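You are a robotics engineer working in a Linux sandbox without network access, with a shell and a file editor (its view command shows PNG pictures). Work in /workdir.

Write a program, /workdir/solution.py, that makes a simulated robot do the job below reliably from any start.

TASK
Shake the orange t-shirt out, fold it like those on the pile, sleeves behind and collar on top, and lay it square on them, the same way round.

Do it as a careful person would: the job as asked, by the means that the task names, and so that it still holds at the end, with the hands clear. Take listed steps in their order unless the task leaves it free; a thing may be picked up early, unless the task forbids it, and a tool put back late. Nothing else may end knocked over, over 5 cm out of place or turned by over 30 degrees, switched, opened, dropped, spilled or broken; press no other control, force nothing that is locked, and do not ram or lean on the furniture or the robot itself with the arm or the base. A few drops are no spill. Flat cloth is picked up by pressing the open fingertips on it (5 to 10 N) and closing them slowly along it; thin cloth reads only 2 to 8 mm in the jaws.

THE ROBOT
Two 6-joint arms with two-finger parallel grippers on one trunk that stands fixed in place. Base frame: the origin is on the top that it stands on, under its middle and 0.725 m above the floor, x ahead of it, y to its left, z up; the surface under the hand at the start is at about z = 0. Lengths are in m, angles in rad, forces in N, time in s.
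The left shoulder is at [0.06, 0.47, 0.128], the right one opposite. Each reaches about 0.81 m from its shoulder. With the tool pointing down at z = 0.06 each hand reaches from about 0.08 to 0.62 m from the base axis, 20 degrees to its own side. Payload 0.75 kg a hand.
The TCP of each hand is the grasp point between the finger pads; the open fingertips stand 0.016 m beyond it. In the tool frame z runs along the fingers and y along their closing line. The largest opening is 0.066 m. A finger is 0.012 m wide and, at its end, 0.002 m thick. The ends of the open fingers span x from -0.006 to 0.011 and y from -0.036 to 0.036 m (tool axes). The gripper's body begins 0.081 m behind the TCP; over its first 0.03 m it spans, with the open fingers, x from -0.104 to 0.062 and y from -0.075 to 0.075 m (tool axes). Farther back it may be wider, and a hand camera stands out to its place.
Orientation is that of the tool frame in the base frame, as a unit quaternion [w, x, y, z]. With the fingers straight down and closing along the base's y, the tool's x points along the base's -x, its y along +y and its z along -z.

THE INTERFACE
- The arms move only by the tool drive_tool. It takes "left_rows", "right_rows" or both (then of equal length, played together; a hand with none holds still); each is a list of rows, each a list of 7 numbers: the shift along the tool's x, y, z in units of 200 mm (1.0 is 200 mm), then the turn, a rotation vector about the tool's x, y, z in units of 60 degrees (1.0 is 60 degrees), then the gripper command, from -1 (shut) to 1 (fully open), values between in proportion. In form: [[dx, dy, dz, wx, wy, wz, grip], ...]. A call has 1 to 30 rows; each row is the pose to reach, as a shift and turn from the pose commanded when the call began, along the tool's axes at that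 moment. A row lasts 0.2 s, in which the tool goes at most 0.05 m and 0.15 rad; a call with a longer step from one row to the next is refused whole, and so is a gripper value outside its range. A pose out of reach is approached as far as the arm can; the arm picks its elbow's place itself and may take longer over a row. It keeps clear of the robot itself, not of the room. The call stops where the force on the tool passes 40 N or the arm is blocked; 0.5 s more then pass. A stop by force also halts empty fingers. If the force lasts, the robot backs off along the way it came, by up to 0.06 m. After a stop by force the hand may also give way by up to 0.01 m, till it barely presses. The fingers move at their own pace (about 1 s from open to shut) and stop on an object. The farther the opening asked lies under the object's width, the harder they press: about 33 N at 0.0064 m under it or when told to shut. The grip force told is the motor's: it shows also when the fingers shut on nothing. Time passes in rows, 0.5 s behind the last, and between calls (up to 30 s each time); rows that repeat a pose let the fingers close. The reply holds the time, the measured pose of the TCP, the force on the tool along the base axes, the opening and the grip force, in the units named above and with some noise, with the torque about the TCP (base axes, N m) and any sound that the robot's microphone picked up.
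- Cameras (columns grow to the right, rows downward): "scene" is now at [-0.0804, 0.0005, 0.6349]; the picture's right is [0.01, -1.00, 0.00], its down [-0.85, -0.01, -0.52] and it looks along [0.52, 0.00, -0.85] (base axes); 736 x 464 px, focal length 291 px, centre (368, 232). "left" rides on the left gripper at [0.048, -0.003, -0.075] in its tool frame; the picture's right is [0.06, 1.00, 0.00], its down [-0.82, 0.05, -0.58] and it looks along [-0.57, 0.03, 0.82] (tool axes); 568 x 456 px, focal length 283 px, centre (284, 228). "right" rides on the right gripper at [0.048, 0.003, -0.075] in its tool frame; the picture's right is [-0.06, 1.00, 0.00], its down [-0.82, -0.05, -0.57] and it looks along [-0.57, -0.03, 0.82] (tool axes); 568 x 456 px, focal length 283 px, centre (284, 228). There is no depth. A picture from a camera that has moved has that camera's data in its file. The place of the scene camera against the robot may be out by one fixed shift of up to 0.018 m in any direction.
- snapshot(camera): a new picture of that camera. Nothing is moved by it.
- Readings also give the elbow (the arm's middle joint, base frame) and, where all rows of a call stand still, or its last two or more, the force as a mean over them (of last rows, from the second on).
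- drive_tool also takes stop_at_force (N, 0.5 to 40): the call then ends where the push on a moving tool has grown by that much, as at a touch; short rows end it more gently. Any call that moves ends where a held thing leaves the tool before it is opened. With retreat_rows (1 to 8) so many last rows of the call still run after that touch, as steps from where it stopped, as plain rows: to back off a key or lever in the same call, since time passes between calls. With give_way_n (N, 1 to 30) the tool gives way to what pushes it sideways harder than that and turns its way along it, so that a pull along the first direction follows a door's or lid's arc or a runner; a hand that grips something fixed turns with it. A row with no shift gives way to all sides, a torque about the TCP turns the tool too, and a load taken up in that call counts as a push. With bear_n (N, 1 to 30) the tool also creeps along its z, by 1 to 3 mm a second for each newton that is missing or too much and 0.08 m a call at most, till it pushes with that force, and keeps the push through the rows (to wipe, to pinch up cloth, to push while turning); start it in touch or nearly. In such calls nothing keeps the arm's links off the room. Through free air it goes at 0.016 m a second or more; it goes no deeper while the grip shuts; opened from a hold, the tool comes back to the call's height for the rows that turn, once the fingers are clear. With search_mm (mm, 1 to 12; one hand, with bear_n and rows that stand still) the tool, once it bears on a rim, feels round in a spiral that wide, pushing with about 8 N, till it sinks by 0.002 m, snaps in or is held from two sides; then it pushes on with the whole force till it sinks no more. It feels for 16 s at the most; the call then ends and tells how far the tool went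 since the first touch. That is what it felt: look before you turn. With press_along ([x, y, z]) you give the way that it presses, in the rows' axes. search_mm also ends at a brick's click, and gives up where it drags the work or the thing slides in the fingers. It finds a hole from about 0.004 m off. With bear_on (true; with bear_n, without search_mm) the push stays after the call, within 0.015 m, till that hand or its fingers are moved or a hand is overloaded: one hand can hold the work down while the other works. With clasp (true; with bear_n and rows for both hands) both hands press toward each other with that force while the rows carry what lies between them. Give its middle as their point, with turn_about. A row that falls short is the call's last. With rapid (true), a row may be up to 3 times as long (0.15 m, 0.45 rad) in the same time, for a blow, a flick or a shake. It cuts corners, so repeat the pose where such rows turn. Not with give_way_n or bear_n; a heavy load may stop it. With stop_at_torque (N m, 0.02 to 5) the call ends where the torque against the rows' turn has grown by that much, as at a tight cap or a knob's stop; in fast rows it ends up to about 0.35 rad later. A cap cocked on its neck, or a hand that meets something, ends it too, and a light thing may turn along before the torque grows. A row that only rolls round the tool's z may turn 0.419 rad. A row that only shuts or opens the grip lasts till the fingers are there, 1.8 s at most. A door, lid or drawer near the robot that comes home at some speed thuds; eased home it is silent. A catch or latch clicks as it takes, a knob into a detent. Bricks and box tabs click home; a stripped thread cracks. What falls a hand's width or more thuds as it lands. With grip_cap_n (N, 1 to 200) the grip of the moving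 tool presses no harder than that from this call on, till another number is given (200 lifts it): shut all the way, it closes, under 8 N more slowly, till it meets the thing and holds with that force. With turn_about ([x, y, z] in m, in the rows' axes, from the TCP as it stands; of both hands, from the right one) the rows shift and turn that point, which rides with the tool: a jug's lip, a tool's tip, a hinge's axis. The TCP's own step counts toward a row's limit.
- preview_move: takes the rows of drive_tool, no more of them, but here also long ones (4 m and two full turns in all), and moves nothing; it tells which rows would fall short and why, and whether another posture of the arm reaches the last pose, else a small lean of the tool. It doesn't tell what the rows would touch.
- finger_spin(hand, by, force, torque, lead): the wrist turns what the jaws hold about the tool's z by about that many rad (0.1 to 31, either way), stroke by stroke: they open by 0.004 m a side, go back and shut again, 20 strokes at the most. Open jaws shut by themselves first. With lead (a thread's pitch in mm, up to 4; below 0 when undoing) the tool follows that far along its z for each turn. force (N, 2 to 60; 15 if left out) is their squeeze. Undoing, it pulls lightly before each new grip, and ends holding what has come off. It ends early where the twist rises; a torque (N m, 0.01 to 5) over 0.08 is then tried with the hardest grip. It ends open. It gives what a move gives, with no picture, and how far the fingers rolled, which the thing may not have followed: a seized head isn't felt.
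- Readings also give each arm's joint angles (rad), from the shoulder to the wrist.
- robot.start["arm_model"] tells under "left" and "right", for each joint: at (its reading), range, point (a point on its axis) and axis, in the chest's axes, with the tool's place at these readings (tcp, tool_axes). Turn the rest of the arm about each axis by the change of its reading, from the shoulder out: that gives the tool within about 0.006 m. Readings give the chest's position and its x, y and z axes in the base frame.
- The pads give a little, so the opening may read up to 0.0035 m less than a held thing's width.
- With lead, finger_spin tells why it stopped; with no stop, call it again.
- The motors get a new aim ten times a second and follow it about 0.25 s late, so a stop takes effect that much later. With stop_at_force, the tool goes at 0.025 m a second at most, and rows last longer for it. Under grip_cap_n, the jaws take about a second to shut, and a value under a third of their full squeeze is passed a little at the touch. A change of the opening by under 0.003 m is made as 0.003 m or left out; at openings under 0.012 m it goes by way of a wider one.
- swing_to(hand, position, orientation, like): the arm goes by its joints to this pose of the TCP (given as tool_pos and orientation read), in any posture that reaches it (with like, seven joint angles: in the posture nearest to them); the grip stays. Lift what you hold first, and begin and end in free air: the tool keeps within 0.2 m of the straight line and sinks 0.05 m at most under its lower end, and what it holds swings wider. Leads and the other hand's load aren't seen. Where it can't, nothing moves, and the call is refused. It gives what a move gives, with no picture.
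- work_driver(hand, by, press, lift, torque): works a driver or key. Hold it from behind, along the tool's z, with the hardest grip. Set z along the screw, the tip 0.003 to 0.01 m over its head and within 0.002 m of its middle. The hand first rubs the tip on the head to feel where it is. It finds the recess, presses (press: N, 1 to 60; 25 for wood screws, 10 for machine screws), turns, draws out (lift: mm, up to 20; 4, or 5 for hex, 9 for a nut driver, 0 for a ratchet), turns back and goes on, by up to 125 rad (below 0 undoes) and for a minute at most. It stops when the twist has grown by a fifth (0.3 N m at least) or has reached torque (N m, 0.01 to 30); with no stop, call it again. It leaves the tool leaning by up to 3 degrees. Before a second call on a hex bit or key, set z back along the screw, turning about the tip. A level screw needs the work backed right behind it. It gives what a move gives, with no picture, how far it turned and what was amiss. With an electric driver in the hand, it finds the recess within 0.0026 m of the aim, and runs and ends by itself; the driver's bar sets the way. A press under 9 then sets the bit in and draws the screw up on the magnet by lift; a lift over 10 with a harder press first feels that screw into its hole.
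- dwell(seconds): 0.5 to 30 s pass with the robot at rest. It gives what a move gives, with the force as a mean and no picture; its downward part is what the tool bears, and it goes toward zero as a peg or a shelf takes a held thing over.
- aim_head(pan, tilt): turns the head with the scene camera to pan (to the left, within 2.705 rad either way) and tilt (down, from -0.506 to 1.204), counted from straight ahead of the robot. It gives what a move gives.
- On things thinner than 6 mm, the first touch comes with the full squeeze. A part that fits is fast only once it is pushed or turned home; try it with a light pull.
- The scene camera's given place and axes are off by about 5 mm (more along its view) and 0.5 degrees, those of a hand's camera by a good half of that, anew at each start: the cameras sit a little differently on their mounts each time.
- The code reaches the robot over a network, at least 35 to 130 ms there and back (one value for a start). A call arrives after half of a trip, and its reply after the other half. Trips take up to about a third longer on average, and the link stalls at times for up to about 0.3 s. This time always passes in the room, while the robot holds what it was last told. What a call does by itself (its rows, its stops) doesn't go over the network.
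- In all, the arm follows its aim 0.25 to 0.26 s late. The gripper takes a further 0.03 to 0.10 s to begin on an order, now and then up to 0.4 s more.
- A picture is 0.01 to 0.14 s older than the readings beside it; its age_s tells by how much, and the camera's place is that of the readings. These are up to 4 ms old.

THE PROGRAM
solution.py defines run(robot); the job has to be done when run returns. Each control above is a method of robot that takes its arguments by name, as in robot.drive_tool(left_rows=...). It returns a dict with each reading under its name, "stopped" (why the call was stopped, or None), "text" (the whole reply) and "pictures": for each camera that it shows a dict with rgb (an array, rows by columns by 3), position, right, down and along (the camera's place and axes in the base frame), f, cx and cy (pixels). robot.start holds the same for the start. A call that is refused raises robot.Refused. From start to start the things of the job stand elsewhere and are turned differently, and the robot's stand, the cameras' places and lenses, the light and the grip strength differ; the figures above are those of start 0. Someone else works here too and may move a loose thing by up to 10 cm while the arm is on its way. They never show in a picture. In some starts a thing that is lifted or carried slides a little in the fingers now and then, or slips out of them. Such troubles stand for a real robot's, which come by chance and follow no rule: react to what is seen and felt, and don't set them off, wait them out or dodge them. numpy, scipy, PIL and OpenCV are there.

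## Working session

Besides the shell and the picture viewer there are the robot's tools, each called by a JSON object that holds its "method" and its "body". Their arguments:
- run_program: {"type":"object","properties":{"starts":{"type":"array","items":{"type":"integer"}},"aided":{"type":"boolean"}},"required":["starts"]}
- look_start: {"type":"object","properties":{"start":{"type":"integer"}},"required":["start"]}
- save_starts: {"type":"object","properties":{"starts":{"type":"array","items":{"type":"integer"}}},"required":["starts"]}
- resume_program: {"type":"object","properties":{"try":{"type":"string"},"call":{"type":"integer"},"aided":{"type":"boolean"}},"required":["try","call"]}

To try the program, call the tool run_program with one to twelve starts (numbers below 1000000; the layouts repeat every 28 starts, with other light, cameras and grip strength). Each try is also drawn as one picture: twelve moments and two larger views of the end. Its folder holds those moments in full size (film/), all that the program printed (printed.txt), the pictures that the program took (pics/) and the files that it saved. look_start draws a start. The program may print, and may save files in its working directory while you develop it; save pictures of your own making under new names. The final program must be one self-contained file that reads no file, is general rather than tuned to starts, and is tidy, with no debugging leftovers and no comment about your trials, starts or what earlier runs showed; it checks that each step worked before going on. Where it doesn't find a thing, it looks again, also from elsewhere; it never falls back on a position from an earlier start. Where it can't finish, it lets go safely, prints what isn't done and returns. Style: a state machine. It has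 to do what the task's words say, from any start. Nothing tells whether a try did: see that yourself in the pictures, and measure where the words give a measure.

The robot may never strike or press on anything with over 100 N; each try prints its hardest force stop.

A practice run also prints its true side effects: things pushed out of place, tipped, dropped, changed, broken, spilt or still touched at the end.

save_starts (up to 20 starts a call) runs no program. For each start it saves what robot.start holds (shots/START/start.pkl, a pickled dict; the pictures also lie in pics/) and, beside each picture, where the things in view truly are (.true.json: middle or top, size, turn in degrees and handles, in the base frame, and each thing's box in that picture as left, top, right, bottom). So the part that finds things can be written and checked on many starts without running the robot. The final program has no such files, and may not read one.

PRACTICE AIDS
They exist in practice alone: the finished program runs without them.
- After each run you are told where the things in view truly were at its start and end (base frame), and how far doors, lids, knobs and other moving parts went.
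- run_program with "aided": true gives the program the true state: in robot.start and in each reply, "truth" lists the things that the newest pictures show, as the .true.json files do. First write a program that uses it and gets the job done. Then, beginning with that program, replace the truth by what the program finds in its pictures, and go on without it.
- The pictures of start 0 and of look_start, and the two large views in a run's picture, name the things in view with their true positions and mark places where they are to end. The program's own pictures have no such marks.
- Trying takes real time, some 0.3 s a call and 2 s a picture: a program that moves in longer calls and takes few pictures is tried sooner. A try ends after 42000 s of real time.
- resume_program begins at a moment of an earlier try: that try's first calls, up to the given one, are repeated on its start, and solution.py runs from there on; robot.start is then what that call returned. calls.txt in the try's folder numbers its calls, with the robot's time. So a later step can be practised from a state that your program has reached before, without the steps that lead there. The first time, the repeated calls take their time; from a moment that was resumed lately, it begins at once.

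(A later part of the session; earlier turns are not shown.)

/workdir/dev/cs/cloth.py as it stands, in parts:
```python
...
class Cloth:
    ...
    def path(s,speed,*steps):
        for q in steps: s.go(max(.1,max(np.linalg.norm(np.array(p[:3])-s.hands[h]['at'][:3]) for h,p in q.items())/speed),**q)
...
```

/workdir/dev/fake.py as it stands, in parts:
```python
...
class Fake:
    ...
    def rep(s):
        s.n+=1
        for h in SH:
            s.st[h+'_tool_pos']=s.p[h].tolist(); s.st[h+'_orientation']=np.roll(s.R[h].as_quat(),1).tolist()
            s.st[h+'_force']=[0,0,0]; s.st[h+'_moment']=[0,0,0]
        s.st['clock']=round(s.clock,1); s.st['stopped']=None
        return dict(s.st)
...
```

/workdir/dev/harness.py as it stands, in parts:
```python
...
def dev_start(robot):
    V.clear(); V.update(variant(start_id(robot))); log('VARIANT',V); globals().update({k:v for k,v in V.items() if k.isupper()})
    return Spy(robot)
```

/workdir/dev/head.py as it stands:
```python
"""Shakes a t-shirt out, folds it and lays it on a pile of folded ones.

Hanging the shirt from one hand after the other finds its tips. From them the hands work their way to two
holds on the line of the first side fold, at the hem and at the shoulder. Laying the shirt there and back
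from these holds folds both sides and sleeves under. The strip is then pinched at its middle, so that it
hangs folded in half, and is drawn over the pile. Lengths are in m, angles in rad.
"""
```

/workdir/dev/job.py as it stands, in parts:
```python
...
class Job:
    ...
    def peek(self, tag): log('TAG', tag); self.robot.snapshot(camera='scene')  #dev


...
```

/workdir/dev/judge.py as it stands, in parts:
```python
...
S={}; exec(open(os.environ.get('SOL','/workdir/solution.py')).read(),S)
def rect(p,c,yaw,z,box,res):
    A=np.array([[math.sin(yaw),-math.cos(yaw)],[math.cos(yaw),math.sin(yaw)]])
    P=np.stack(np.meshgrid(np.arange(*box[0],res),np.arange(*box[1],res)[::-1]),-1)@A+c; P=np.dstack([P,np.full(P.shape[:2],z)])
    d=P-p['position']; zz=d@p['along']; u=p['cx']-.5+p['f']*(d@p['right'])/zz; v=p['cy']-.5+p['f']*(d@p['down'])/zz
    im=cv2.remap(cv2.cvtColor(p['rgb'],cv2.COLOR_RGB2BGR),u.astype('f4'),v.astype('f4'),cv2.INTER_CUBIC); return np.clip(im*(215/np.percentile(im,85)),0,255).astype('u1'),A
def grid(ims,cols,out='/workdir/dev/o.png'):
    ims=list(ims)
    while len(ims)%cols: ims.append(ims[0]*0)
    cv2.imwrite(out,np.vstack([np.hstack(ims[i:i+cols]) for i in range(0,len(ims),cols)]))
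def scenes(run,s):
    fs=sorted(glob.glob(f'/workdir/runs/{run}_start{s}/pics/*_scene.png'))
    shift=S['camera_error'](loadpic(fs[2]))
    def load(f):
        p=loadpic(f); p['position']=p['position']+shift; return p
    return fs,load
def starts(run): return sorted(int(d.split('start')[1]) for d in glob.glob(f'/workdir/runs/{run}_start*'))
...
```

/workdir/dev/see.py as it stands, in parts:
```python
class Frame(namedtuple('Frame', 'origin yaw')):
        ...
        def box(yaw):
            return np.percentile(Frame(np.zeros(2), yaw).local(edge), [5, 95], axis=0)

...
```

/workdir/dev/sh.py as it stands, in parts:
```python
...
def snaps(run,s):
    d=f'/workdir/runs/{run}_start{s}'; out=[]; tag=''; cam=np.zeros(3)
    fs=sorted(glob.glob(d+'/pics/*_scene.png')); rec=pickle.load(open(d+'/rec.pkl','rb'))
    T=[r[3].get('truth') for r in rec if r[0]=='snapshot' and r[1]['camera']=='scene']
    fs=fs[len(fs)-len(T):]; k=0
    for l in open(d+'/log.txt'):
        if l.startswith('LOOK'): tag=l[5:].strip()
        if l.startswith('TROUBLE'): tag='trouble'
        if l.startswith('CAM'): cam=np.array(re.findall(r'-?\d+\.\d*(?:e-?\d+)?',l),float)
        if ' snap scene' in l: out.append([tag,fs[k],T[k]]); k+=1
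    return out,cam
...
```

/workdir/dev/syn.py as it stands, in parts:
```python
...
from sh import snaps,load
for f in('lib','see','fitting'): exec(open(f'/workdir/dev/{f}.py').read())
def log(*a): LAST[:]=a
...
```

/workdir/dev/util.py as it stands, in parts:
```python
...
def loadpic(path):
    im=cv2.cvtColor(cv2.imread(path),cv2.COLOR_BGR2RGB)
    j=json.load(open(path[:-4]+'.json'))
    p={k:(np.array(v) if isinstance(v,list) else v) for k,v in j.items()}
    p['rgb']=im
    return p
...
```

View /workdir/dev/o1.png

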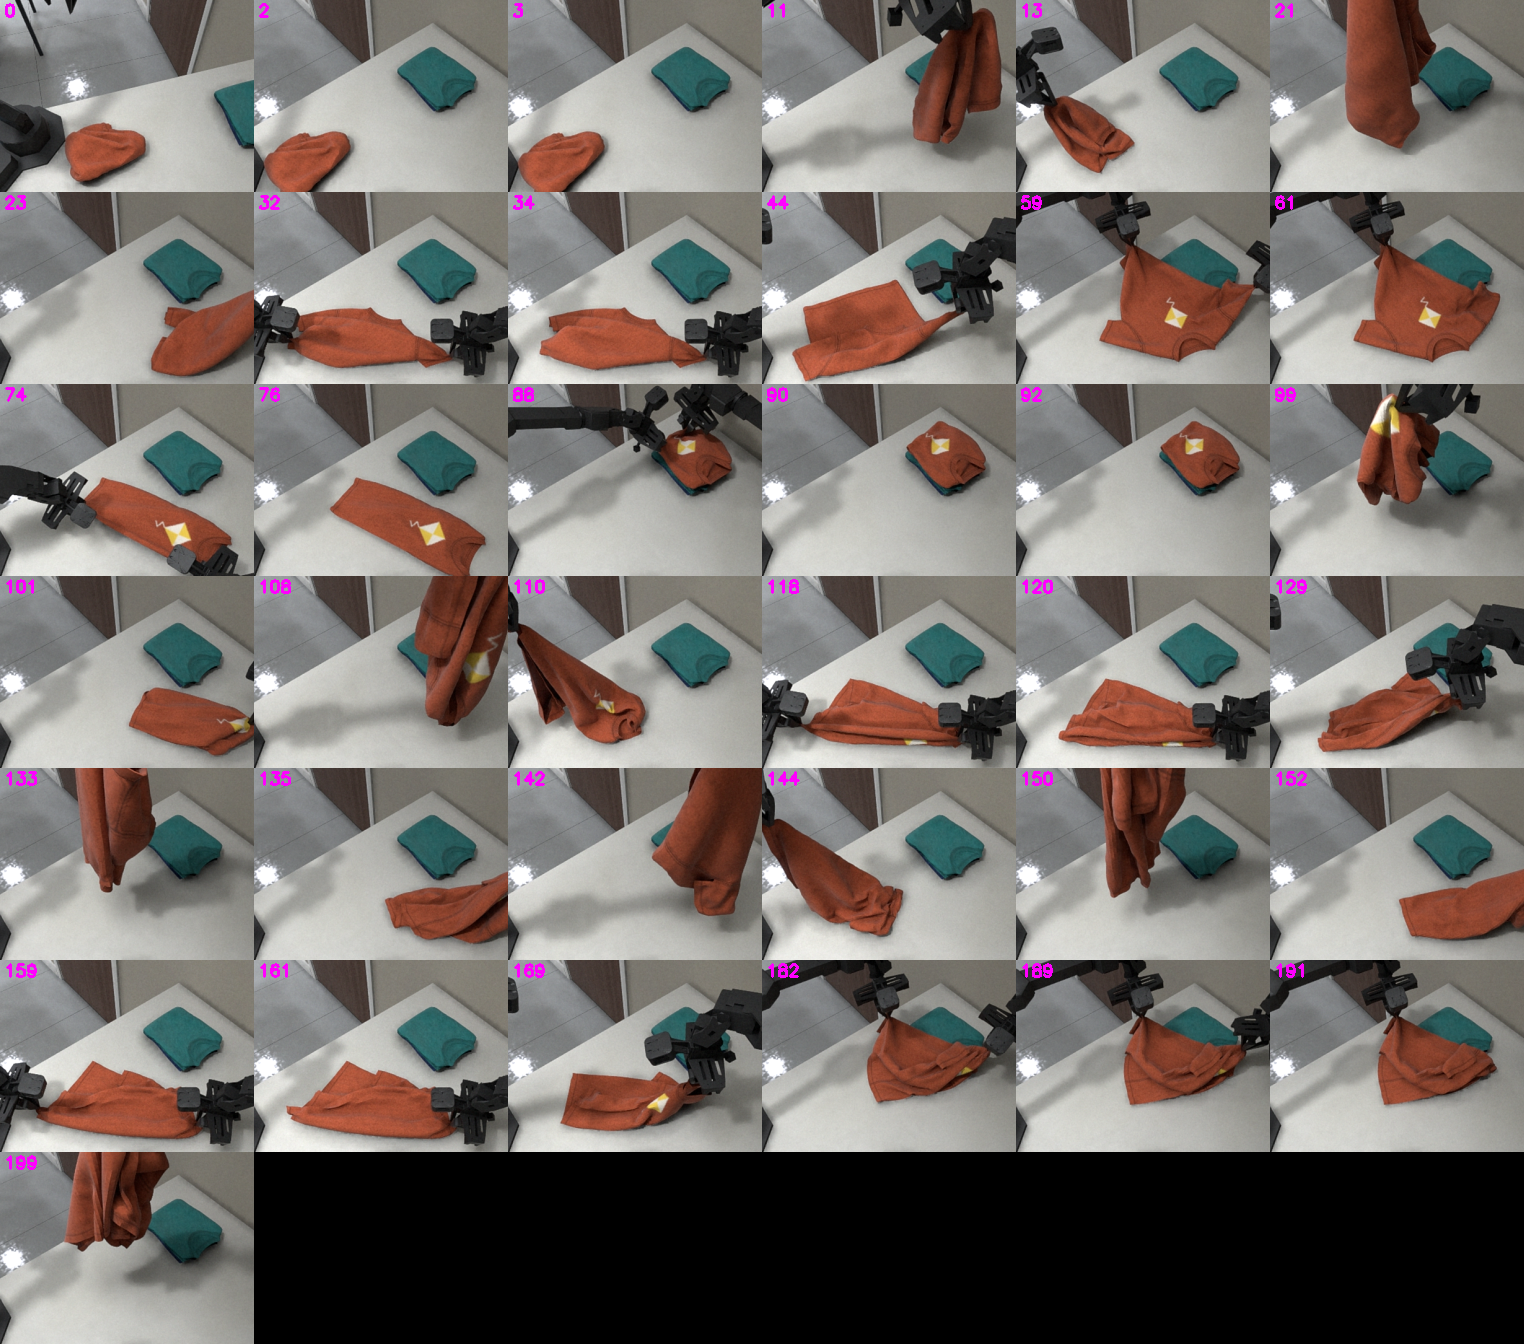

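View /workdir/dev/o2.png

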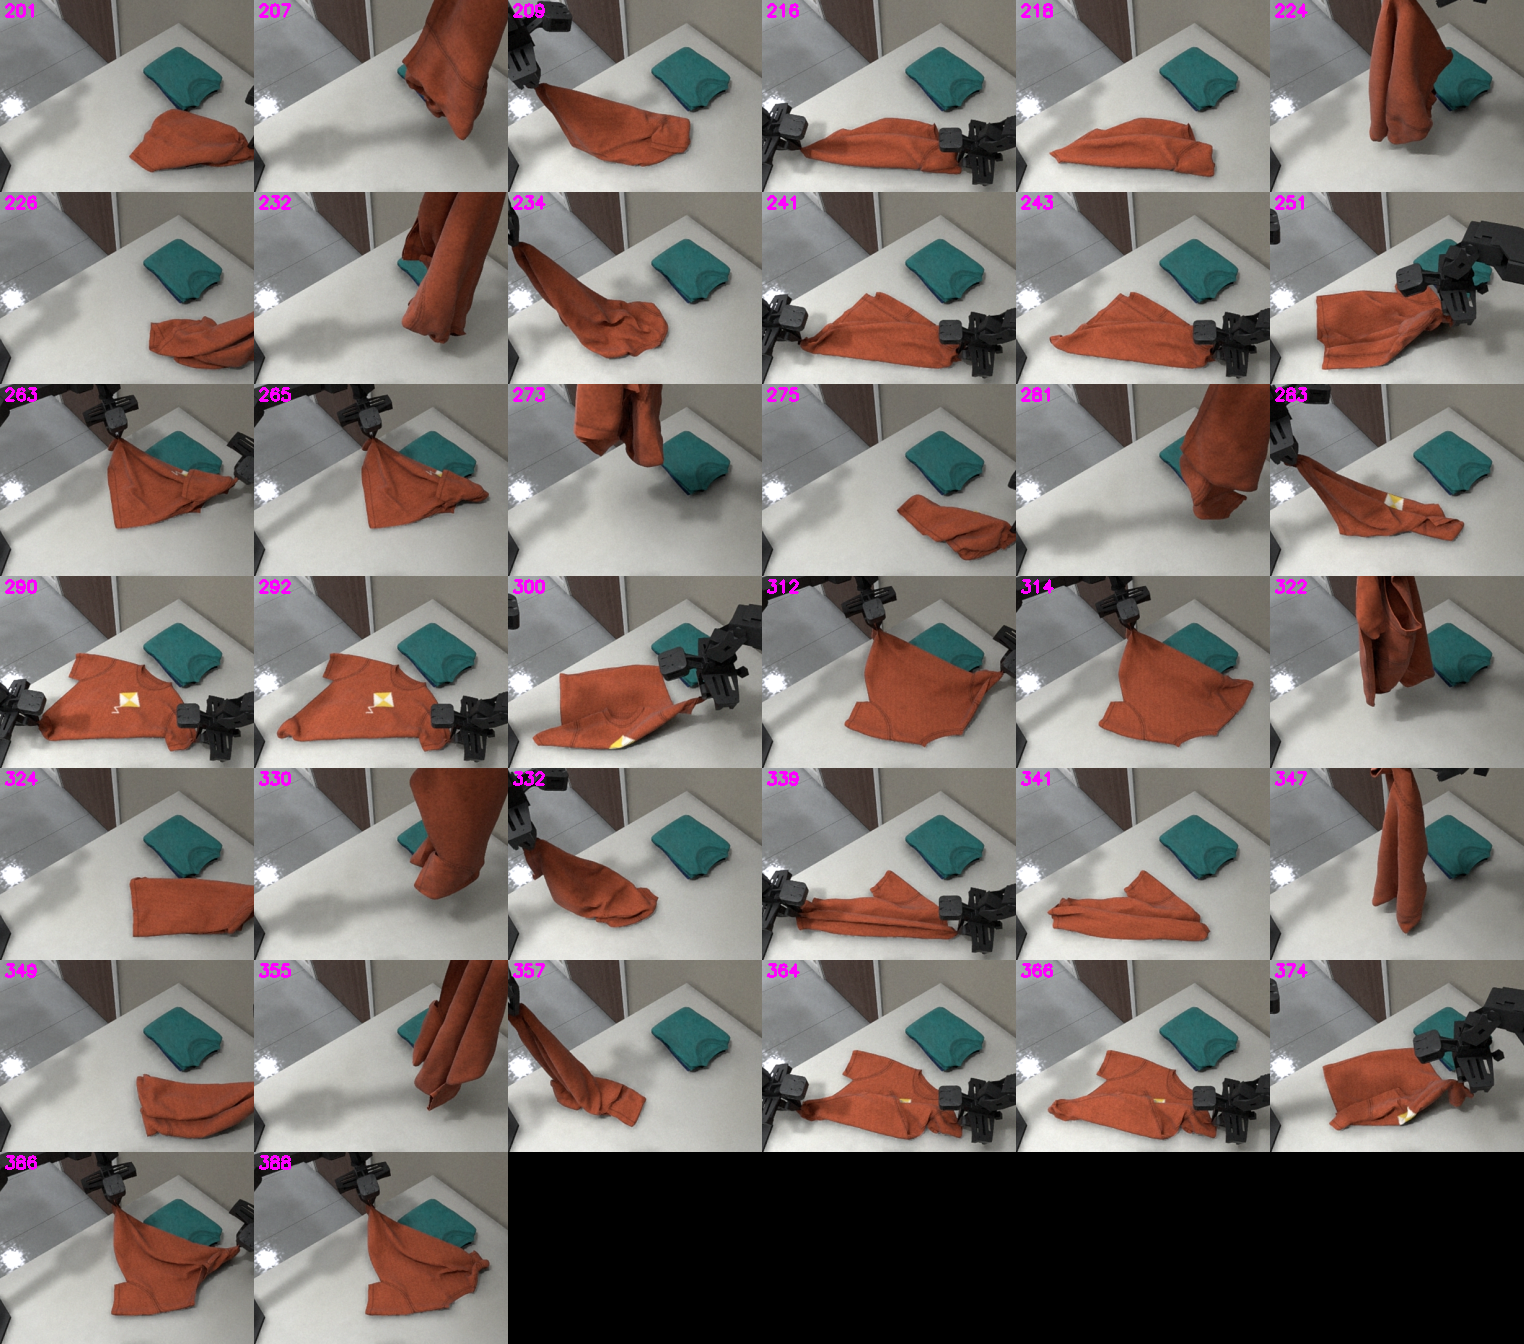

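```bash
cd /workdir/dev; cat fake.py; cat dry.py | head -80; cat variants.py ids.py | head -40; sed -n 478,495p job.py
```

```text
"""Dry-run robot: checks row limits, reach, joint limits and clearances."""
import numpy as np, pickle, math
from scipy.spatial.transform import Rotation as Rot
from kin import ik, SH
class Refused(Exception): pass
def spheres(h,p,R):
    M=R.as_matrix(); out=[]
    for loc,r in [((0,0,0),.015),((0,0,-.04),.03),((0,.045,-.1),.033),((0,-.045,-.1),.033),((-.078,0,-.12),.034),((.045,0,-.085),.022),((0,0,-.14),.04),((0,0,-.2),.04)]:
        out.append((p+M@np.array(loc),r))
    w=p-0.2*M[:,2]; d=w-SH[h]; rr=np.hypot(d[0],d[1]); D=min(np.linalg.norm(d),.605)
    up=np.arctan2(d[2],rr)+np.arccos((.306**2+D*D-.09)/(2*.306*D)); e=SH[h]+.306*np.array([np.cos(up)*d[0]/rr,np.cos(up)*d[1]/rr,np.sin(up)])
    for t in np.linspace(0,1,7): out.append((e+t*(w-e),.04))
    return np.array([o[0] for o in out]),np.array([o[1] for o in out])
class Fake:
    Refused=Refused
    def __init__(s,sid=0,pics=None):
        s.start=pickle.load(open(f'/workdir/shots/{sid}/start.pkl','rb')); s.pics=pics; s.st=dict(s.start); s.clock=0; s.wall=.62; s.n=0
        s.p={h:np.array(s.start[h+'_tool_pos']) for h in SH}
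        s.R={h:Rot.from_quat(np.roll(s.start[h+'_orientation'],-1)) for h in SH}
    def rep(s):
        s.n+=1
        for h in SH:
            s.st[h+'_tool_pos']=s.p[h].tolist(); s.st[h+'_orientation']=np.roll(s.R[h].as_quat(),1).tolist()
            s.st[h+'_force']=[0,0,0]; s.st[h+'_moment']=[0,0,0]
        s.st['clock']=round(s.clock,1); s.st['stopped']=None
        return dict(s.st)
    def aim_head(s,**k): s.clock+=1; return s.rep()
    def dwell(s,seconds): s.clock+=seconds; return s.rep()
    def snapshot(s,camera):
        r=s.rep()
        if s.pics: r['pictures']={camera:s.pics(camera)}
        return r
    def drive_tool(s,**k):
        hs=[h for h in SH if h+'_rows' in k]; n=len(k[hs[0]+'_rows']); assert n<=30
        p0=dict(s.p); R0=dict(s.R); m=3 if k.get('rapid') else 1; worst={}
        def note(key,val,lim):
            if val<lim: worst[key]=min(worst.get(key,9),round(float(val),3))
        for i in range(n):
            for h in hs:
                r=np.array(k[h+'_rows'][i]); p=p0[h]+R0[h].apply(r[:3]*.2); R=R0[h]*Rot.from_rotvec(r[3:6]*np.pi/3)
                if np.linalg.norm(p-s.p[h])>.05*m+1e-9 or (R*s.R[h].inv()).magnitude()>.15*m+1e-9: raise Refused(f'row {i} {h}')
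                s.p[h]=p; s.R[h]=R; s.st[h+'_width']=max(0.006,(r[6]+1)*.033)
                q=ik(h,p,R); note(h+' reach',.606-q['d'],.012)
                if 'q' in q:
                    note(h+' pitch',q['q'][4],.25); note(h+' pitchmax',2.19-q['q'][4],.05); note(h+' roll',3.0-abs(q['q'][5]),.2); note(h+' elbow',3.1-q['q'][2],.1)
            S={h:spheres(h,s.p[h],s.R[h]) for h in SH}
            note('hands',(np.linalg.norm(S['left'][0][:,None]-S['right'][0][None],axis=2)-S['left'][1][:,None]-S['right'][1][None]).min(),.025)
            for h in hs:
                c,r=S[h]
                note(h+' post',(np.hypot(c[:,0]+.08*np.clip(c[:,2]-.0,0,1)/.63*0.5,c[:,1])-r-.025).min(),.025)
                note(h+' wall',(s.wall-(c[:,0]-c[:,1])/2**.5-r).min(),.02)
                if hasattr(s,'pile'):
                    e=np.maximum(np.column_stack([abs(s.pile.local(c))-(.095,.115),c[:,2]-.042]),0); note(h+' pile',(np.linalg.norm(e,axis=1)-r)[1:].min(),.012)
                note(h+' table',(c[2:,2]-r[2:]).min(),.015)
                b=np.linalg.norm(c[:8]-(SH[h]*[1,1,.4]),axis=1)-r[:8]-.1; note(h+' base',b.min(),.02)
        s.clock+=.2*n+.6
        if 'bear_n' in k:
            for h in hs: s.p[h]=s.p[h]-[0,0,.011]
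        if worst: print('  call',s.n+1,worst,{h:np.round(s.p[h],2).tolist() for h in hs})
        return s.rep()
import os; os.chdir('/tmp')
import sys; sys.path.insert(0,'/workdir/dev')
from fake import *
src=open(os.environ.get('SRC','/workdir/solution.py')).read()
exec(src)
def mirrored(line): return [(-t, s) for t, s in line[::-1]]
def poly(pts,hole=None):
    m=np.zeros(map_points(0).shape[:2],np.uint8)
    for p,c in((pts,1),(hole,0)):
        if p is not None: cv2.fillPoly(m,[((np.array(p)-(MAP_X[0],MAP_Y[0]))/MAP_STEP)[:,::-1].round().astype(np.int32)],c)
    return m
NECK,COLLAR,SEAM,CUFF,CUFF_END,ARMPIT,HEM=(0,-.014),(.053,0),(.147,-.057),(.25,-.128),(.202,-.19),(.158,-.179),(.153,-.424)
half=[NECK,(0.03,-0.01),COLLAR,(.066,-.012),SEAM,CUFF,CUFF_END,ARMPIT,HEM]; full=np.array(half+mirrored(half)); kite=np.array([(0,-.11),(.02,-.13),(0,-.17),(-.02,-.13)])
strip=[NECK,(0.03,-0.01),COLLAR,(0.093,-0.026),(0.093,-0.424)]; strip=np.array(strip+mirrored(strip))
packet=[NECK,(0.03,-0.01),COLLAR,(0.093,-0.026),(0.093,-0.226)]; packet=np.array(packet+mirrored(packet))
def box(x,y,r=0.012): return poly([(x-r,y-r),(x+r,y-r),(x+r,y+r),(x-r,y+r)])
def shirt(anchor,xy,yaw,front=True):
    F=Frame(np.zeros(2),R(yaw)); F=Frame(np.array(xy)-F.xy(anchor),R(yaw)); return poly(F.xy(full),F.xy(kite) if front else None)
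FAIL=os.environ.get('FAIL','').split(',')
_log=log; _init=Job.__init__
hand_error=lambda *a: np.array([0.004,-0.003])
for sid in map(int,sys.argv[1:]):
    print('=====',sid); cnt={}; JOB=[None]
    Ls=iter([0.39,0.55]*35); View.hanging_length=lambda s,p: next(Ls)
    def mask(s,z=0):
        t=CUR['last']; cnt[t]=cnt.get(t,0)+1; A=JOB[0].arms
        if t in FAIL and cnt[t]<=int(os.environ.get('TIMES',1)): return box(.3,.1,.06) if not t.startswith('insp') else box(.45,-.09,.09)
        if t.startswith('find_tips'): return box(.17,.12) if A.opening['right']==0 else box(.17,-.06)
        if t=='spread':
            H=np.array([(.1,.3),(.3,.3),(.3,.08),(.24,-.03),(.1,-.13)])
            return poly(H*[1,-1]+[0,.17] if os.environ.get('COLLAR') and cnt[t]==1 else H)
        if t=='take_collar': return poly([(.1,.3),(.24,.2),(.3,.08),(.3,-.13),(.1,-.13)])
        if t=='take_sleeve': return box(.28,.28)
        if t=='take_hem': return shirt(HEM,(.3,.3),202)
        if t.startswith(('lay_by_diagonal','take_shoulder')): return shirt((.093,-.044),(.19,0),float(os.environ.get('YAW',205)))
        if t.startswith('check_strip') or t.startswith('fold_sides'): F=Frame(STRIP.xy(0,-.215),STRIP.yaw+math.pi); return poly(F.xy(strip*(float(os.environ.get('W',.87)),1.02)),F.xy(kite))
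        if t.startswith(('drape','release','inspect')):
            P=JOB[0].pile.frame; F=Frame(P.xy(0.03*bool(os.environ.get('OFF'))*(cnt[t]==1)*(t=='drape1'),-.114),P.yaw+math.pi); return poly(F.xy(packet),F.xy(kite))
        if t.startswith('pick_up') and cnt.get('inspect'): P=JOB[0].pile.frame; return box(*P.origin,.09)
        return box(.15,.13,.08)
    View.cloth_mask=mask
    View.shows_print=lambda s,*a: not(os.environ.get('BACK') and CUR['last'].startswith('take_shoulder') and cnt.get('take_shoulder',0)<2); View.creases=lambda s,*a: 1e-3*(CUR['last']==os.environ.get('CREASE') and cnt[CUR['last']]<=int(os.environ.get('TIMES',1)))
    f=Fake(sid); pic=__import__('util').loadpic(f'/workdir/runs/009_start{sid%12}/pics/002_scene.png'); f.pics=lambda c: pic
    Spy.shirt=lambda s: None
    def init(s,r): _init(s,r); JOB[0]=s; globals().update(eval(os.environ.get('G','{}'))); V.update(eval(os.environ.get('G','{}')))
    Job.__init__=init
    def log(*a):
        _log(*a)
        if a[0]=='STATE' and os.environ.get('V'): print('      ',a[1],round(f.clock))
        if a[0] in('TROUBLE','GAPS') or a[0] in('SHOULDER','HEM','STRIP','PACKET','SPREAD','FINAL','HELD','YOKE') and os.environ.get('V'): print(*a)
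    f.pile=find_pile(View(pic)).frame; f.wall=find_pile(View(pic)).frame.origin@[.707,-.707]+.188; run(f); print('       end',round(f.clock))

def variant(s):
    return {}
IDS={0: [0.3348, 0.3858, 0.3, -0.4705], 1: [0.3162, 0.4204, 0.2932, -0.4114], 2: [0.2607, 0.3864, 0.3002, -0.4698], 3: [0.3218, 0.3705, 0.3004, -0.4696], 4: [0.3367, 0.4742, 0.3003, -0.4701], 5: [0.2766, 0.3146, 0.2932, -0.4118], 6: [0.3072, 0.3771, 0.2931, -0.4114], 7: [0.2504, 0.3364, 0.2932, -0.4116], 8: [0.2974, 0.3705, 0.3002, -0.4693], 9: [0.3227, 0.4957, 0.3003, -0.4697], 10: [0.3268, 0.4486, 0.293, -0.4118], 11: [0.3253, 0.4488, 0.2934, -0.4118], 12: [0.2862, 0.4403, 0.3003, -0.4695], 13: [0.3512, 0.4587, 0.2929, -0.4114], 14: [0.3593, 0.4638, 0.3006, -0.4699], 15: [0.3702, 0.428, 0.3006, -0.4705], 16: [0.2763, 0.3517, 0.3001, -0.4706], 17: [0.2765, 0.3551, 0.3006, -0.4688], 18: [0.2754, 0.4204, 0.3003, -0.4707], 19: [0.3133, 0.4843, 0.2931, -0.4116], 20: [0.2832, 0.3732, 0.3001, -0.4699], 21: [0.2606, 0.3285, 0.2932, -0.4114], 22: [0.2795, 0.428, 0.3004, -0.4702], 23: [0.2862, 0.3067, 0.3002, -0.4701], 24: [0.3411, 0.438, 0.2932, -0.4118], 25: [0.3831, 0.4622, 0.2933, -0.4117], 26: [0.355, 0.4297, 0.3002, -0.4692], 27: [0.2902, 0.3399, 0.3004, -0.4697]}
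def start_id(robot):
    v=np.array(list(robot.start['left_tool_pos'][:2])+list(robot.start['right_tool_pos'][:2]))
    return min(IDS,key=lambda k:np.abs(v-IDS[k]).sum())
                                             hand: [self.arms.raised(hand, 0.1), pose_for(hand, [0.22, SIDE[hand] * 0.05, 0.3]),
                                                    pose_for(hand, [0.22, SIDE[hand] * 0.12, 0.06])]})
            self.let_go(hand)
        return None

    def peek(self, tag): log('TAG', tag); self.robot.snapshot(camera='scene')  #dev


def run(robot):
    robot = dev_start(robot)  #dev
    job = Job(robot)
    robot.arms = job.arms  #dev
    state = job.survey
    while state:
        state = job.step(state)
```

```bash
cd /workdir/dev; for f in lib see fitting job; do cp $f.py ${f}_023.py; done
cat > replay.py <<'EOF'
"""replay.py run [starts]: feeds an unaided try's pictures to the logging build of that version; writes tags.pkl and log.txt"""
import sys,os,glob,pickle,re,numpy as np,io,contextlib
sys.path.insert(0,'/workdir/dev')
from fake import Fake
from util import loadpic
run_=sys.argv[1]; ver=os.environ.get('VER',run_)
src=''.join(open(f'/workdir/dev/{f}').read() for f in ('head.py',f'lib_{ver}.py',f'see_{ver}.py',f'fitting_{ver}.py',f'job_{ver}.py'))
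src=src.replace("def peek(self, tag): log('TAG', tag); self.robot.snapshot(camera='scene')","def peek(self, tag): pass").replace('robot = dev_start(robot)','pass')
SS=[int(a) for a in sys.argv[2].split(',')] if len(sys.argv)>2 else sorted(int(d.split('start')[1]) for d in glob.glob(f'/workdir/runs/{run_}_start*'))
for s in SS:
    d=f'/workdir/runs/{run_}_start{s}'; files=sorted(f for f in glob.glob(d+'/pics/*.png') if not os.path.basename(f).startswith('000'))
    times=[float(l.split()[1]) for l in open(d+'/calls.txt') if 'snapshot' in l]
    L=open(d+'/log.txt','w'); tags=[]; cur={'state':'','k':0}
    def log(*a):
        if a[0]=='STATE': cur.update(state=a[1],k=0)
        if a[0] not in('AT','PINCH','GAPS'): print(*[np.round(x,3) if isinstance(x,(np.ndarray,float,np.floating)) else x for x in a],file=L)
    G={'log':log}; exec(src,G)
    class F(Fake):
        i=0
        def snapshot(f,camera):
            if f.i>=len(files): raise SystemExit
            fn=files[f.i]; assert camera in os.path.basename(fn),(fn,camera,cur)
            f.clock=times[f.i]; f.i+=1; tag=cur['state']+(str(cur['k']) if cur['k'] else ''); cur['k']+=1
            tags.append((tag,fn)); log('  LOOK',tag,os.path.basename(fn),f.clock)
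            r=f.rep(); r['pictures']={camera:loadpic(fn)}; return r
    out=io.StringIO()
    try:
        with contextlib.redirect_stdout(out): G['run'](F(s%28))
    except (SystemExit,AssertionError) as e: print(s,'out of step',e)
    mine=[l for l in out.getvalue().splitlines() if not l.startswith('  call')]
    print(s,'same' if mine==open(d+'/printed.txt').read().splitlines() else ('differs',mine),len(tags),len(files))
    L.close(); pickle.dump(tags,open(d+'/tags.pkl','wb'))
EOF
ls ../shots | tr '\n' ' '; time python replay.py 023
```

```text
0 1 10 11 12 13 14 15 16 17 18 19 2 20 21 22 23 24 25 26 27 3 4 5 500 501 502 503 504 505 506 507 508 509 510 511 512 513 514 515 516 517 518 519 6 7 8 9 112 same 18 18
113 same 62 62
114 same 17 17
115 same 47 47
116 same 17 17
117 same 18 18
118 same 84 84
119 same 36 36
120 same 64 64
121 same 33 33
122 same 63 63
123 same 46 46
real	0m42.988s
user	0m39.458s
sys	0m4.254s
```

```bash
cd /workdir/runs; for s in 112 113 114 115 116 117 118 119 120 121 122 123; do echo "== $s"; grep -E "^(HELD|STRIP|PACKET|TROUBLE|AGAIN corner|AGAIN back)" 023_start$s/log.txt | cut -c1-200; done
cd ../dev; cat > tg.py <<'EOF'
"""tg.py run tagregex kind [starts]"""
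import pickle
from judge import *
run,tag,kind=sys.argv[1:4]; ims=[]
for s in ([int(a) for a in sys.argv[4].split(',')] if len(sys.argv)>4 else starts(run)):
    fs,load=scenes(run,s); pile=None
    for t,f in pickle.load(open(f'/workdir/runs/{run}_start{s}/tags.pkl','rb')):
        if 'scene' not in f: continue
        if t in('survey','check_strip') and kind=='pile': pile=S['find_pile'](S['View'](load(f))) or pile
        if not re.fullmatch(tag,t): continue
        p=load(f); res=float(os.environ.get('RES',.0013))
        if kind=='pile': c=pile.frame.origin; yaw=pile.frame.yaw; z=.056; box=((-.16,.16),(-.16,.17)); r=(.0945,.1145)
        elif kind=='strip': c=np.array([.234,-.004]); yaw=math.radians(62); z=.008; box=((-.15,.15),(-.28,.26)); r=(.081,.22)
        else: c=np.array([.25,.05]); yaw=0; z=.004; box=((-.36,.36),(-.25,.3)); r=None
        im,A=rect(p,c,yaw,z,box,res); q=lambda t,s_:(int((t-box[0][0])/res),int((box[1][1]-s_)/res))
        if r: cv2.rectangle(im,q(-r[0],r[1]),q(r[0],-r[1]),(255,255,0),1)
        cv2.putText(im,f'{s} {t[:7]} {os.path.basename(f)[:3]}',(4,16),0,.5,(255,0,255),2); ims.append(im)
grid(ims,int(os.environ.get('COLS',6)))
EOF
COLS=7 RES=.0014 python tg.py 023 'drape|inspect' pile
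```

```text
== 112
HELD [0.181 0.179 0.176 0.176 0.174 0.174 0.173 0.173 0.171] [0.007 0.022] 0.0 [0.177 0.177]
HELD [0.16  0.16  0.159 0.158 0.159 0.159 0.159 0.159 0.159] [-0.003 -0.002] 0.0 [0.172 0.165]
STRIP [0.22  0.006] 60.014 [0.167 0.17  0.169 0.17  0.17  0.17  0.17  0.168 0.168] 0.432 0.004 neck 0.01 creases 0.36
PACKET [-0.009 -0.003 -0.009 -0.005] neck 0.009 flaw 0.014 fill 0.833 0
PACKET [ 0.003  0.002 -0.     0.015] neck 0.015 flaw 0.015 fill 0.896 0
== 113
HELD [0.159 0.159 0.157 0.155 0.155 0.157 0.157 0.159 0.16 ] [-0.004 -0.005] 1.56 [0.177 0.177]
STRIP [ 0.229 -0.012] 64.916 [0.162 0.169 0.168 0.167 0.166 0.167 0.169 0.172 0.176] 0.433 0.011 neck -0.008 creases 1.76
PACKET [-0.026  0.009  0.004 -0.005] neck -0.016 flaw 0.035 fill 0.791 0
TROUBLE the shirt does not lie neatly on the pile
AGAIN back up
HELD [0.154 0.156 0.156 0.158 0.158 0.161 0.162 0.164 0.163] [ 0.004 -0.012] 1.28 [0.177 0.177]
HELD [0.158 0.16  0.161 0.162 0.164 0.166 0.166 0.168 0.167] [ 0.009 -0.008] 1.52 [0.174 0.186]
STRIP [ 0.233 -0.013] 64.305 [0.167 0.166 0.167 0.167 0.169 0.171 0.172 0.173 0.172] 0.432 0.005 neck -0.001 creases 0.2
PACKET [-0.028  0.01   0.004 -0.01 ] neck -0.015 flaw 0.038 fill 0.789 0
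TROUBLE the shirt does not lie neatly on the pile
HELD [0.154 0.153 0.154 0.154 0.156 0.156 0.156 0.155 0.154] [-0.006 -0.009] 0.4 [0.177 0.177]
HELD [0.167 0.166 0.167 0.17  0.172 0.172 0.173 0.173 0.171] [0.013 0.002] 0.44 [0.181 0.183]
HELD [0.159 0.158 0.16  0.161 0.162 0.161 0.161 0.16  0.16 ] [-0.001 -0.003] 0.88 [0.172 0.182]
STRIP [ 0.231 -0.008] 64.89 [0.16  0.162 0.162 0.161 0.162 0.165 0.165 0.165 0.165] 0.431 0.003 neck -0.009 creases 0.0
PACKET [-0.009 -0.001  0.001 -0.008] neck 0.003 flaw 0.009 fill 0.855 0
PACKET [-0.009 -0.     0.004 -0.002] neck 0.007 flaw 0.012 fill 0.909 0
== 114
HELD [0.162 0.162 0.164 0.163 0.162 0.162 0.16  0.161 0.16 ] [-0.002  0.002] 0.0 [0.177 0.177]
STRIP [ 0.224 -0.006] 63.286 [0.164 0.165 0.167 0.166 0.164 0.162 0.162 0.162 0.162] 0.431 0.004 neck 0.0 creases 0.0
PACKET [-0.001  0.009 -0.004 -0.016] neck 0.003 flaw 0.016 fill 0.858 0
PACKET [-0.001  0.012  0.002  0.   ] neck 0.005 flaw 0.013 fill 0.89 0
== 115
HELD [0.157 0.156 0.155 0.155 0.154 0.153 0.153 0.152 0.153] [-0.011 -0.003] 7.2 [0.177 0.177]
HELD [0.161 0.161 0.162 0.161 0.161 0.161 0.162 0.163 0.163] [ 0.001 -0.002] 6.56 [0.185 0.179]
HELD [0.162 0.161 0.16  0.16  0.161 0.16  0.161 0.162 0.162] [-0.001 -0.002] 3.24 [0.184 0.181]
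STRIP [0.236 0.004] 63.91 [0.182 0.191 0.183 0.181 0.179 0.177 0.178 0.177 0.177] 0.431 0.01 neck -0.011 creases 2.84
AGAIN corner
TROUBLE no shoulder lies flat
HELD [0.158 0.158 0.156 0.155 0.156 0.155 0.153 0.154 0.153] [-0.01  -0.002] 0.16 [0.177 0.177]
STRIP [0.23  0.003] 66.38 [0.163 0.166 0.167 0.166 0.166 0.167 0.167 0.167 0.169] 0.434 0.002 neck 0.011 creases 0.6
PACKET [-0.002 -0.001 -0.    -0.013] neck 0.025 flaw 0.027 fill 0.876 0
PACKET [-0.006 -0.006 -0.    -0.015] neck 0.019 flaw 0.024 fill 0.878 0
PACKET [-0.003 -0.    -0.    -0.015] neck 0.018 flaw 0.02 fill 0.849 0
PACKET [0.001 0.002 0.004 0.002] neck 0.023 flaw 0.022 fill 0.895 0
== 116
HELD [0.162 0.164 0.165 0.164 0.165 0.164 0.165 0.163 0.163] [0.002 0.002] 0.04 [0.177 0.177]
STRIP [0.231 0.   ] 63.159 [0.169 0.17  0.171 0.17  0.17  0.171 0.171 0.17  0.168] 0.435 0.002 neck 0.002 creases 0.04
PACKET [-0.001  0.003  0.006 -0.002] neck 0.014 flaw 0.013 fill 0.861 0
PACKET [-0.001  0.003  0.006  0.01 ] neck 0.012 flaw 0.011 fill 0.909 0
== 117
HELD [0.155 0.155 0.158 0.159 0.161 0.16  0.16  0.16  0.161] [ 0.001 -0.009] 0.76 [0.177 0.177]
HELD [0.162 0.163 0.163 0.162 0.163 0.162 0.162 0.16  0.16 ] [-0.002  0.002] 1.0 [0.176 0.183]
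STRIP [ 0.222 -0.006] 63.146 [0.171 0.168 0.167 0.169 0.171 0.171 0.17  0.17  0.169] 0.43 0.003 neck 0.001 creases 1.24
PACKET [-0.003  0.015  0.004 -0.007] neck -0.011 flaw 0.018 fill 0.744 0
PACKET [-0.001  0.015  0.004  0.004] neck -0.004 flaw 0.017 fill 0.809 0
== 118
HELD [0.159 0.157 0.157 0.159 0.158 0.16  0.158 0.156 0.153] [-0.007 -0.002] 0.32 [0.177 0.177]
STRIP [ 0.229 -0.011] 66.533 [0.164 0.167 0.167 0.162 0.164 0.165 0.163 0.16  0.155] 0.427 0.007 neck -0.007 creases 0.0
PACKET [ 0.007  0.012  0.001 -0.009] neck 0.012 flaw 0.012 fill 0.821 0
PACKET [0.007 0.013 0.006 0.008] neck 0.015 flaw 0.013 fill 0.748 0
TROUBLE the shirt does not lie smooth
TROUBLE no corner of the hem lies flat
AGAIN back up
AGAIN back up
AGAIN back up
AGAIN back up
TROUBLE there is no time to begin anew
== 119
HELD [0.158 0.157 0.159 0.159 0.159 0.159 0.157 0.158 0.157] [-0.004 -0.003] 0.04 [0.177 0.177]
STRIP [ 0.228 -0.007] 64.165 [0.162 0.165 0.167 0.168 0.169 0.17  0.168 0.167 0.166] 0.43 0.004 neck 0.01 creases 0.24
PACKET [-0.004  0.014 -0.001 -0.016] neck 0.028 flaw 0.024 fill 0.837 0
PACKET [-0.02   0.007 -0.003 -0.018] neck 0.01 flaw 0.027 fill 0.825 0
PACKET [-0.016  0.009  0.003 -0.013] neck 0.016 flaw 0.026 fill 0.825 0
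TROUBLE the shirt does not lie neatly on the pile
HELD [0.158 0.158 0.158 0.158 0.159 0.159 0.16  0.161 0.161] [-0.    -0.006] 0.0 [0.177 0.177]
STRIP [ 0.231 -0.002] 63.706 [0.158 0.158 0.159 0.161 0.161 0.164 0.166 0.167 0.167] 0.436 0.005 neck 0.007 creases 0.04
PACKET [ 0.007  0.005  0.001 -0.02 ] neck 0.026 flaw 0.021 fill 0.713 0
PACKET [-0.005 -0.004 -0.004 -0.018] neck 0.005 flaw 0.018 fill 0.851 0
PACKET [-0.005 -0.001  0.001  0.   ] neck 0.01 flaw 0.013 fill 0.889 0
== 120
HELD [0.173 0.175 0.174 0.175 0.174 0.173 0.172 0.171 0.171] [0.009 0.014] 3.24 [0.177 0.177]
HELD [0.174 0.175 0.174 0.174 0.172 0.17  0.168 0.167 0.167] [0.003 0.018] 1.6 [0.171 0.167]
HELD [0.169 0.169 0.168 0.167 0.166 0.163 0.162 0.161 0.161] [-0.004  0.012] 2.8 [0.169 0.155]
STRIP [ 0.221 -0.005] 62.675 [0.188 0.2   0.195 0.194 0.19  0.188 0.185 0.183 0.181] 0.429 0.013 neck -0.013 creases 4.08
AGAIN corner
AGAIN back up
HELD [0.169 0.17  0.172 0.174 0.177 0.177 0.176 0.176 0.17 ] [0.015 0.007] 1.12 [0.177 0.177]
HELD [0.16  0.159 0.162 0.162 0.162 0.164 0.164 0.164 0.16 ] [ 0.002 -0.003] 0.8 [0.167 0.172]
STRIP [ 0.225 -0.006] 63.502 [0.159 0.162 0.162 0.161 0.164 0.165 0.164 0.162 0.159] 0.433 0.005 neck -0.016 creases 0.48
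PACKET [ 0.011  0.009  0.001 -0.009] neck -0.013 flaw 0.023 fill 0.851 0
PACKET [0.006 0.016 0.002 0.   ] neck -0.025 flaw 0.036 fill 0.809 0
PACKET [-0.003  0.016  0.002 -0.001] neck -0.026 flaw 0.033 fill 0.791 0
TROUBLE the shirt does not lie neatly on the pile
HELD [0.169 0.167 0.169 0.169 0.17  0.173 0.173 0.174 0.172] [0.013 0.003] 0.56 [0.177 0.177]
HELD [0.159 0.158 0.159 0.16  0.162 0.163 0.162 0.162 0.162] [ 0.002 -0.005] 0.72 [0.168 0.175]
STRIP [ 0.224 -0.004] 62.751 [0.162 0.161 0.16  0.16  0.16  0.162 0.163 0.164 0.164] 0.435 0.007 neck -0.008 creases 0.0
PACKET [ 0.018  0.002  0.002 -0.009] neck 0.001 flaw 0.018 fill 0.873 0
PACKET [0.018 0.004 0.005 0.003] neck 0.004 flaw 0.018 fill 0.91 0
== 121
TROUBLE no corner of the hem lies flat
HELD [0.166 0.165 0.164 0.163 0.161 0.161 0.16  0.159 0.157] [-0.006  0.008] 0.0 [0.177 0.177]
STRIP [ 0.23  -0.006] 64.165 [0.167 0.168 0.168 0.166 0.164 0.162 0.163 0.16  0.159] 0.431 0.003 neck -0.002 creases 0.0
PACKET [ 0.016  0.011  0.009 -0.014] neck 0.011 flaw 0.016 fill 0.871 0
PACKET [0.016 0.013 0.016 0.002] neck 0.01 flaw 0.016 fill 0.799 0
== 122
HELD [0.167 0.167 0.167 0.167 0.168 0.168 0.17  0.17  0.17 ] [0.009 0.003] 1.76 [0.177 0.177]
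STRIP [ 0.218 -0.008] 59.033 [0.172 0.172 0.173 0.171 0.17  0.172 0.174 0.176 0.176] 0.428 0.005 neck 0.003 creases 2.44
PACKET [-0.027  0.003  0.006 -0.005] neck -0.03 flaw 0.03 fill 0.751 0
PACKET [-0.017  0.019  0.    -0.007] neck -0.018 flaw 0.035 fill 0.758 0
TROUBLE the shirt does not lie neatly on the pile
TROUBLE no corner of the hem lies flat
HELD [0.169 0.168 0.169 0.172 0.173 0.173 0.175 0.174 0.175] [0.015 0.003] 0.0 [0.177 0.177]
HELD [0.164 0.163 0.164 0.165 0.166 0.167 0.167 0.168 0.166] [ 0.007 -0.   ] 0.28 [0.166 0.175]
STRIP [ 0.211 -0.008] 59.734 [0.179 0.178 0.175 0.175 0.176 0.178 0.178 0.177 0.175] 0.432 0.002 neck -0.005 creases 0.92
PACKET [-0.03   0.002  0.001 -0.004] neck -0.035 flaw 0.031 fill 0.759 0
TROUBLE the shirt does not lie neatly on the pile
HELD [0.168 0.166 0.168 0.168 0.17  0.172 0.173 0.174 0.173] [0.014 0.001] 0.0 [0.177 0.177]
HELD [0.159 0.159 0.16  0.162 0.163 0.165 0.165 0.166 0.166] [ 0.007 -0.007] 0.32 [0.167 0.176]
STRIP [ 0.223 -0.002] 59.352 [0.162 0.163 0.162 0.161 0.161 0.164 0.165 0.168 0.167] 0.433 0.006 neck 0.017 creases 0.36
PACKET [-0.022 -0.006 -0.     0.003] neck -0.014 flaw 0.022 fill 0.646 0
PACKET [-0.016  0.002  0.001  0.006] neck -0.003 flaw 0.018 fill 0.651 0
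PACKET [-0.015  0.011  0.001  0.005] neck -0.004 flaw 0.026 fill 0.834 0
== 123
TROUBLE no corner of the hem lies flat
HELD [0.157 0.157 0.157 0.158 0.157 0.159 0.159 0.159 0.159] [-0.002 -0.006] 0.0 [0.177 0.177]
STRIP [ 0.231 -0.005] 64.05 [0.16  0.161 0.162 0.162 0.164 0.163 0.165 0.167 0.168] 0.435 0.004 neck 0.005 creases 0.0
PACKET [-0.003  0.003  0.002  0.   ] neck 0.028 flaw 0.027 fill 0.696 0
PACKET [-0.01  -0.    -0.001 -0.007] neck 0.023 flaw 0.028 fill 0.706 0
PACKET [-0.012 -0.     0.002 -0.005] neck 0.024 flaw 0.03 fill 0.713 0
TROUBLE the shirt does not lie neatly on the pile
HELD [0.153 0.154 0.155 0.155 0.156 0.157 0.158 0.159 0.159] [-0.001 -0.012] 0.0 [0.177 0.177]
HELD [0.165 0.164 0.165 0.165 0.166 0.165 0.165 0.164 0.164] [0.002 0.003] 0.0 [0.178 0.185]
STRIP [ 0.235 -0.   ] 65.247 [0.165 0.169 0.169 0.167 0.167 0.169 0.169 0.168 0.169] 0.436 0.001 neck -0.0 creases 0.04
PACKET [-0.018 -0.004  0.005 -0.003] neck 0.008 flaw 0.019 fill 0.829 0
PACKET [-0.02  -0.004  0.003 -0.005] neck 0.003 flaw 0.02 fill 0.823 0
PACKET [-0.018 -0.003  0.009  0.009] neck 0.012 flaw 0.022 fill 0.883 0
```

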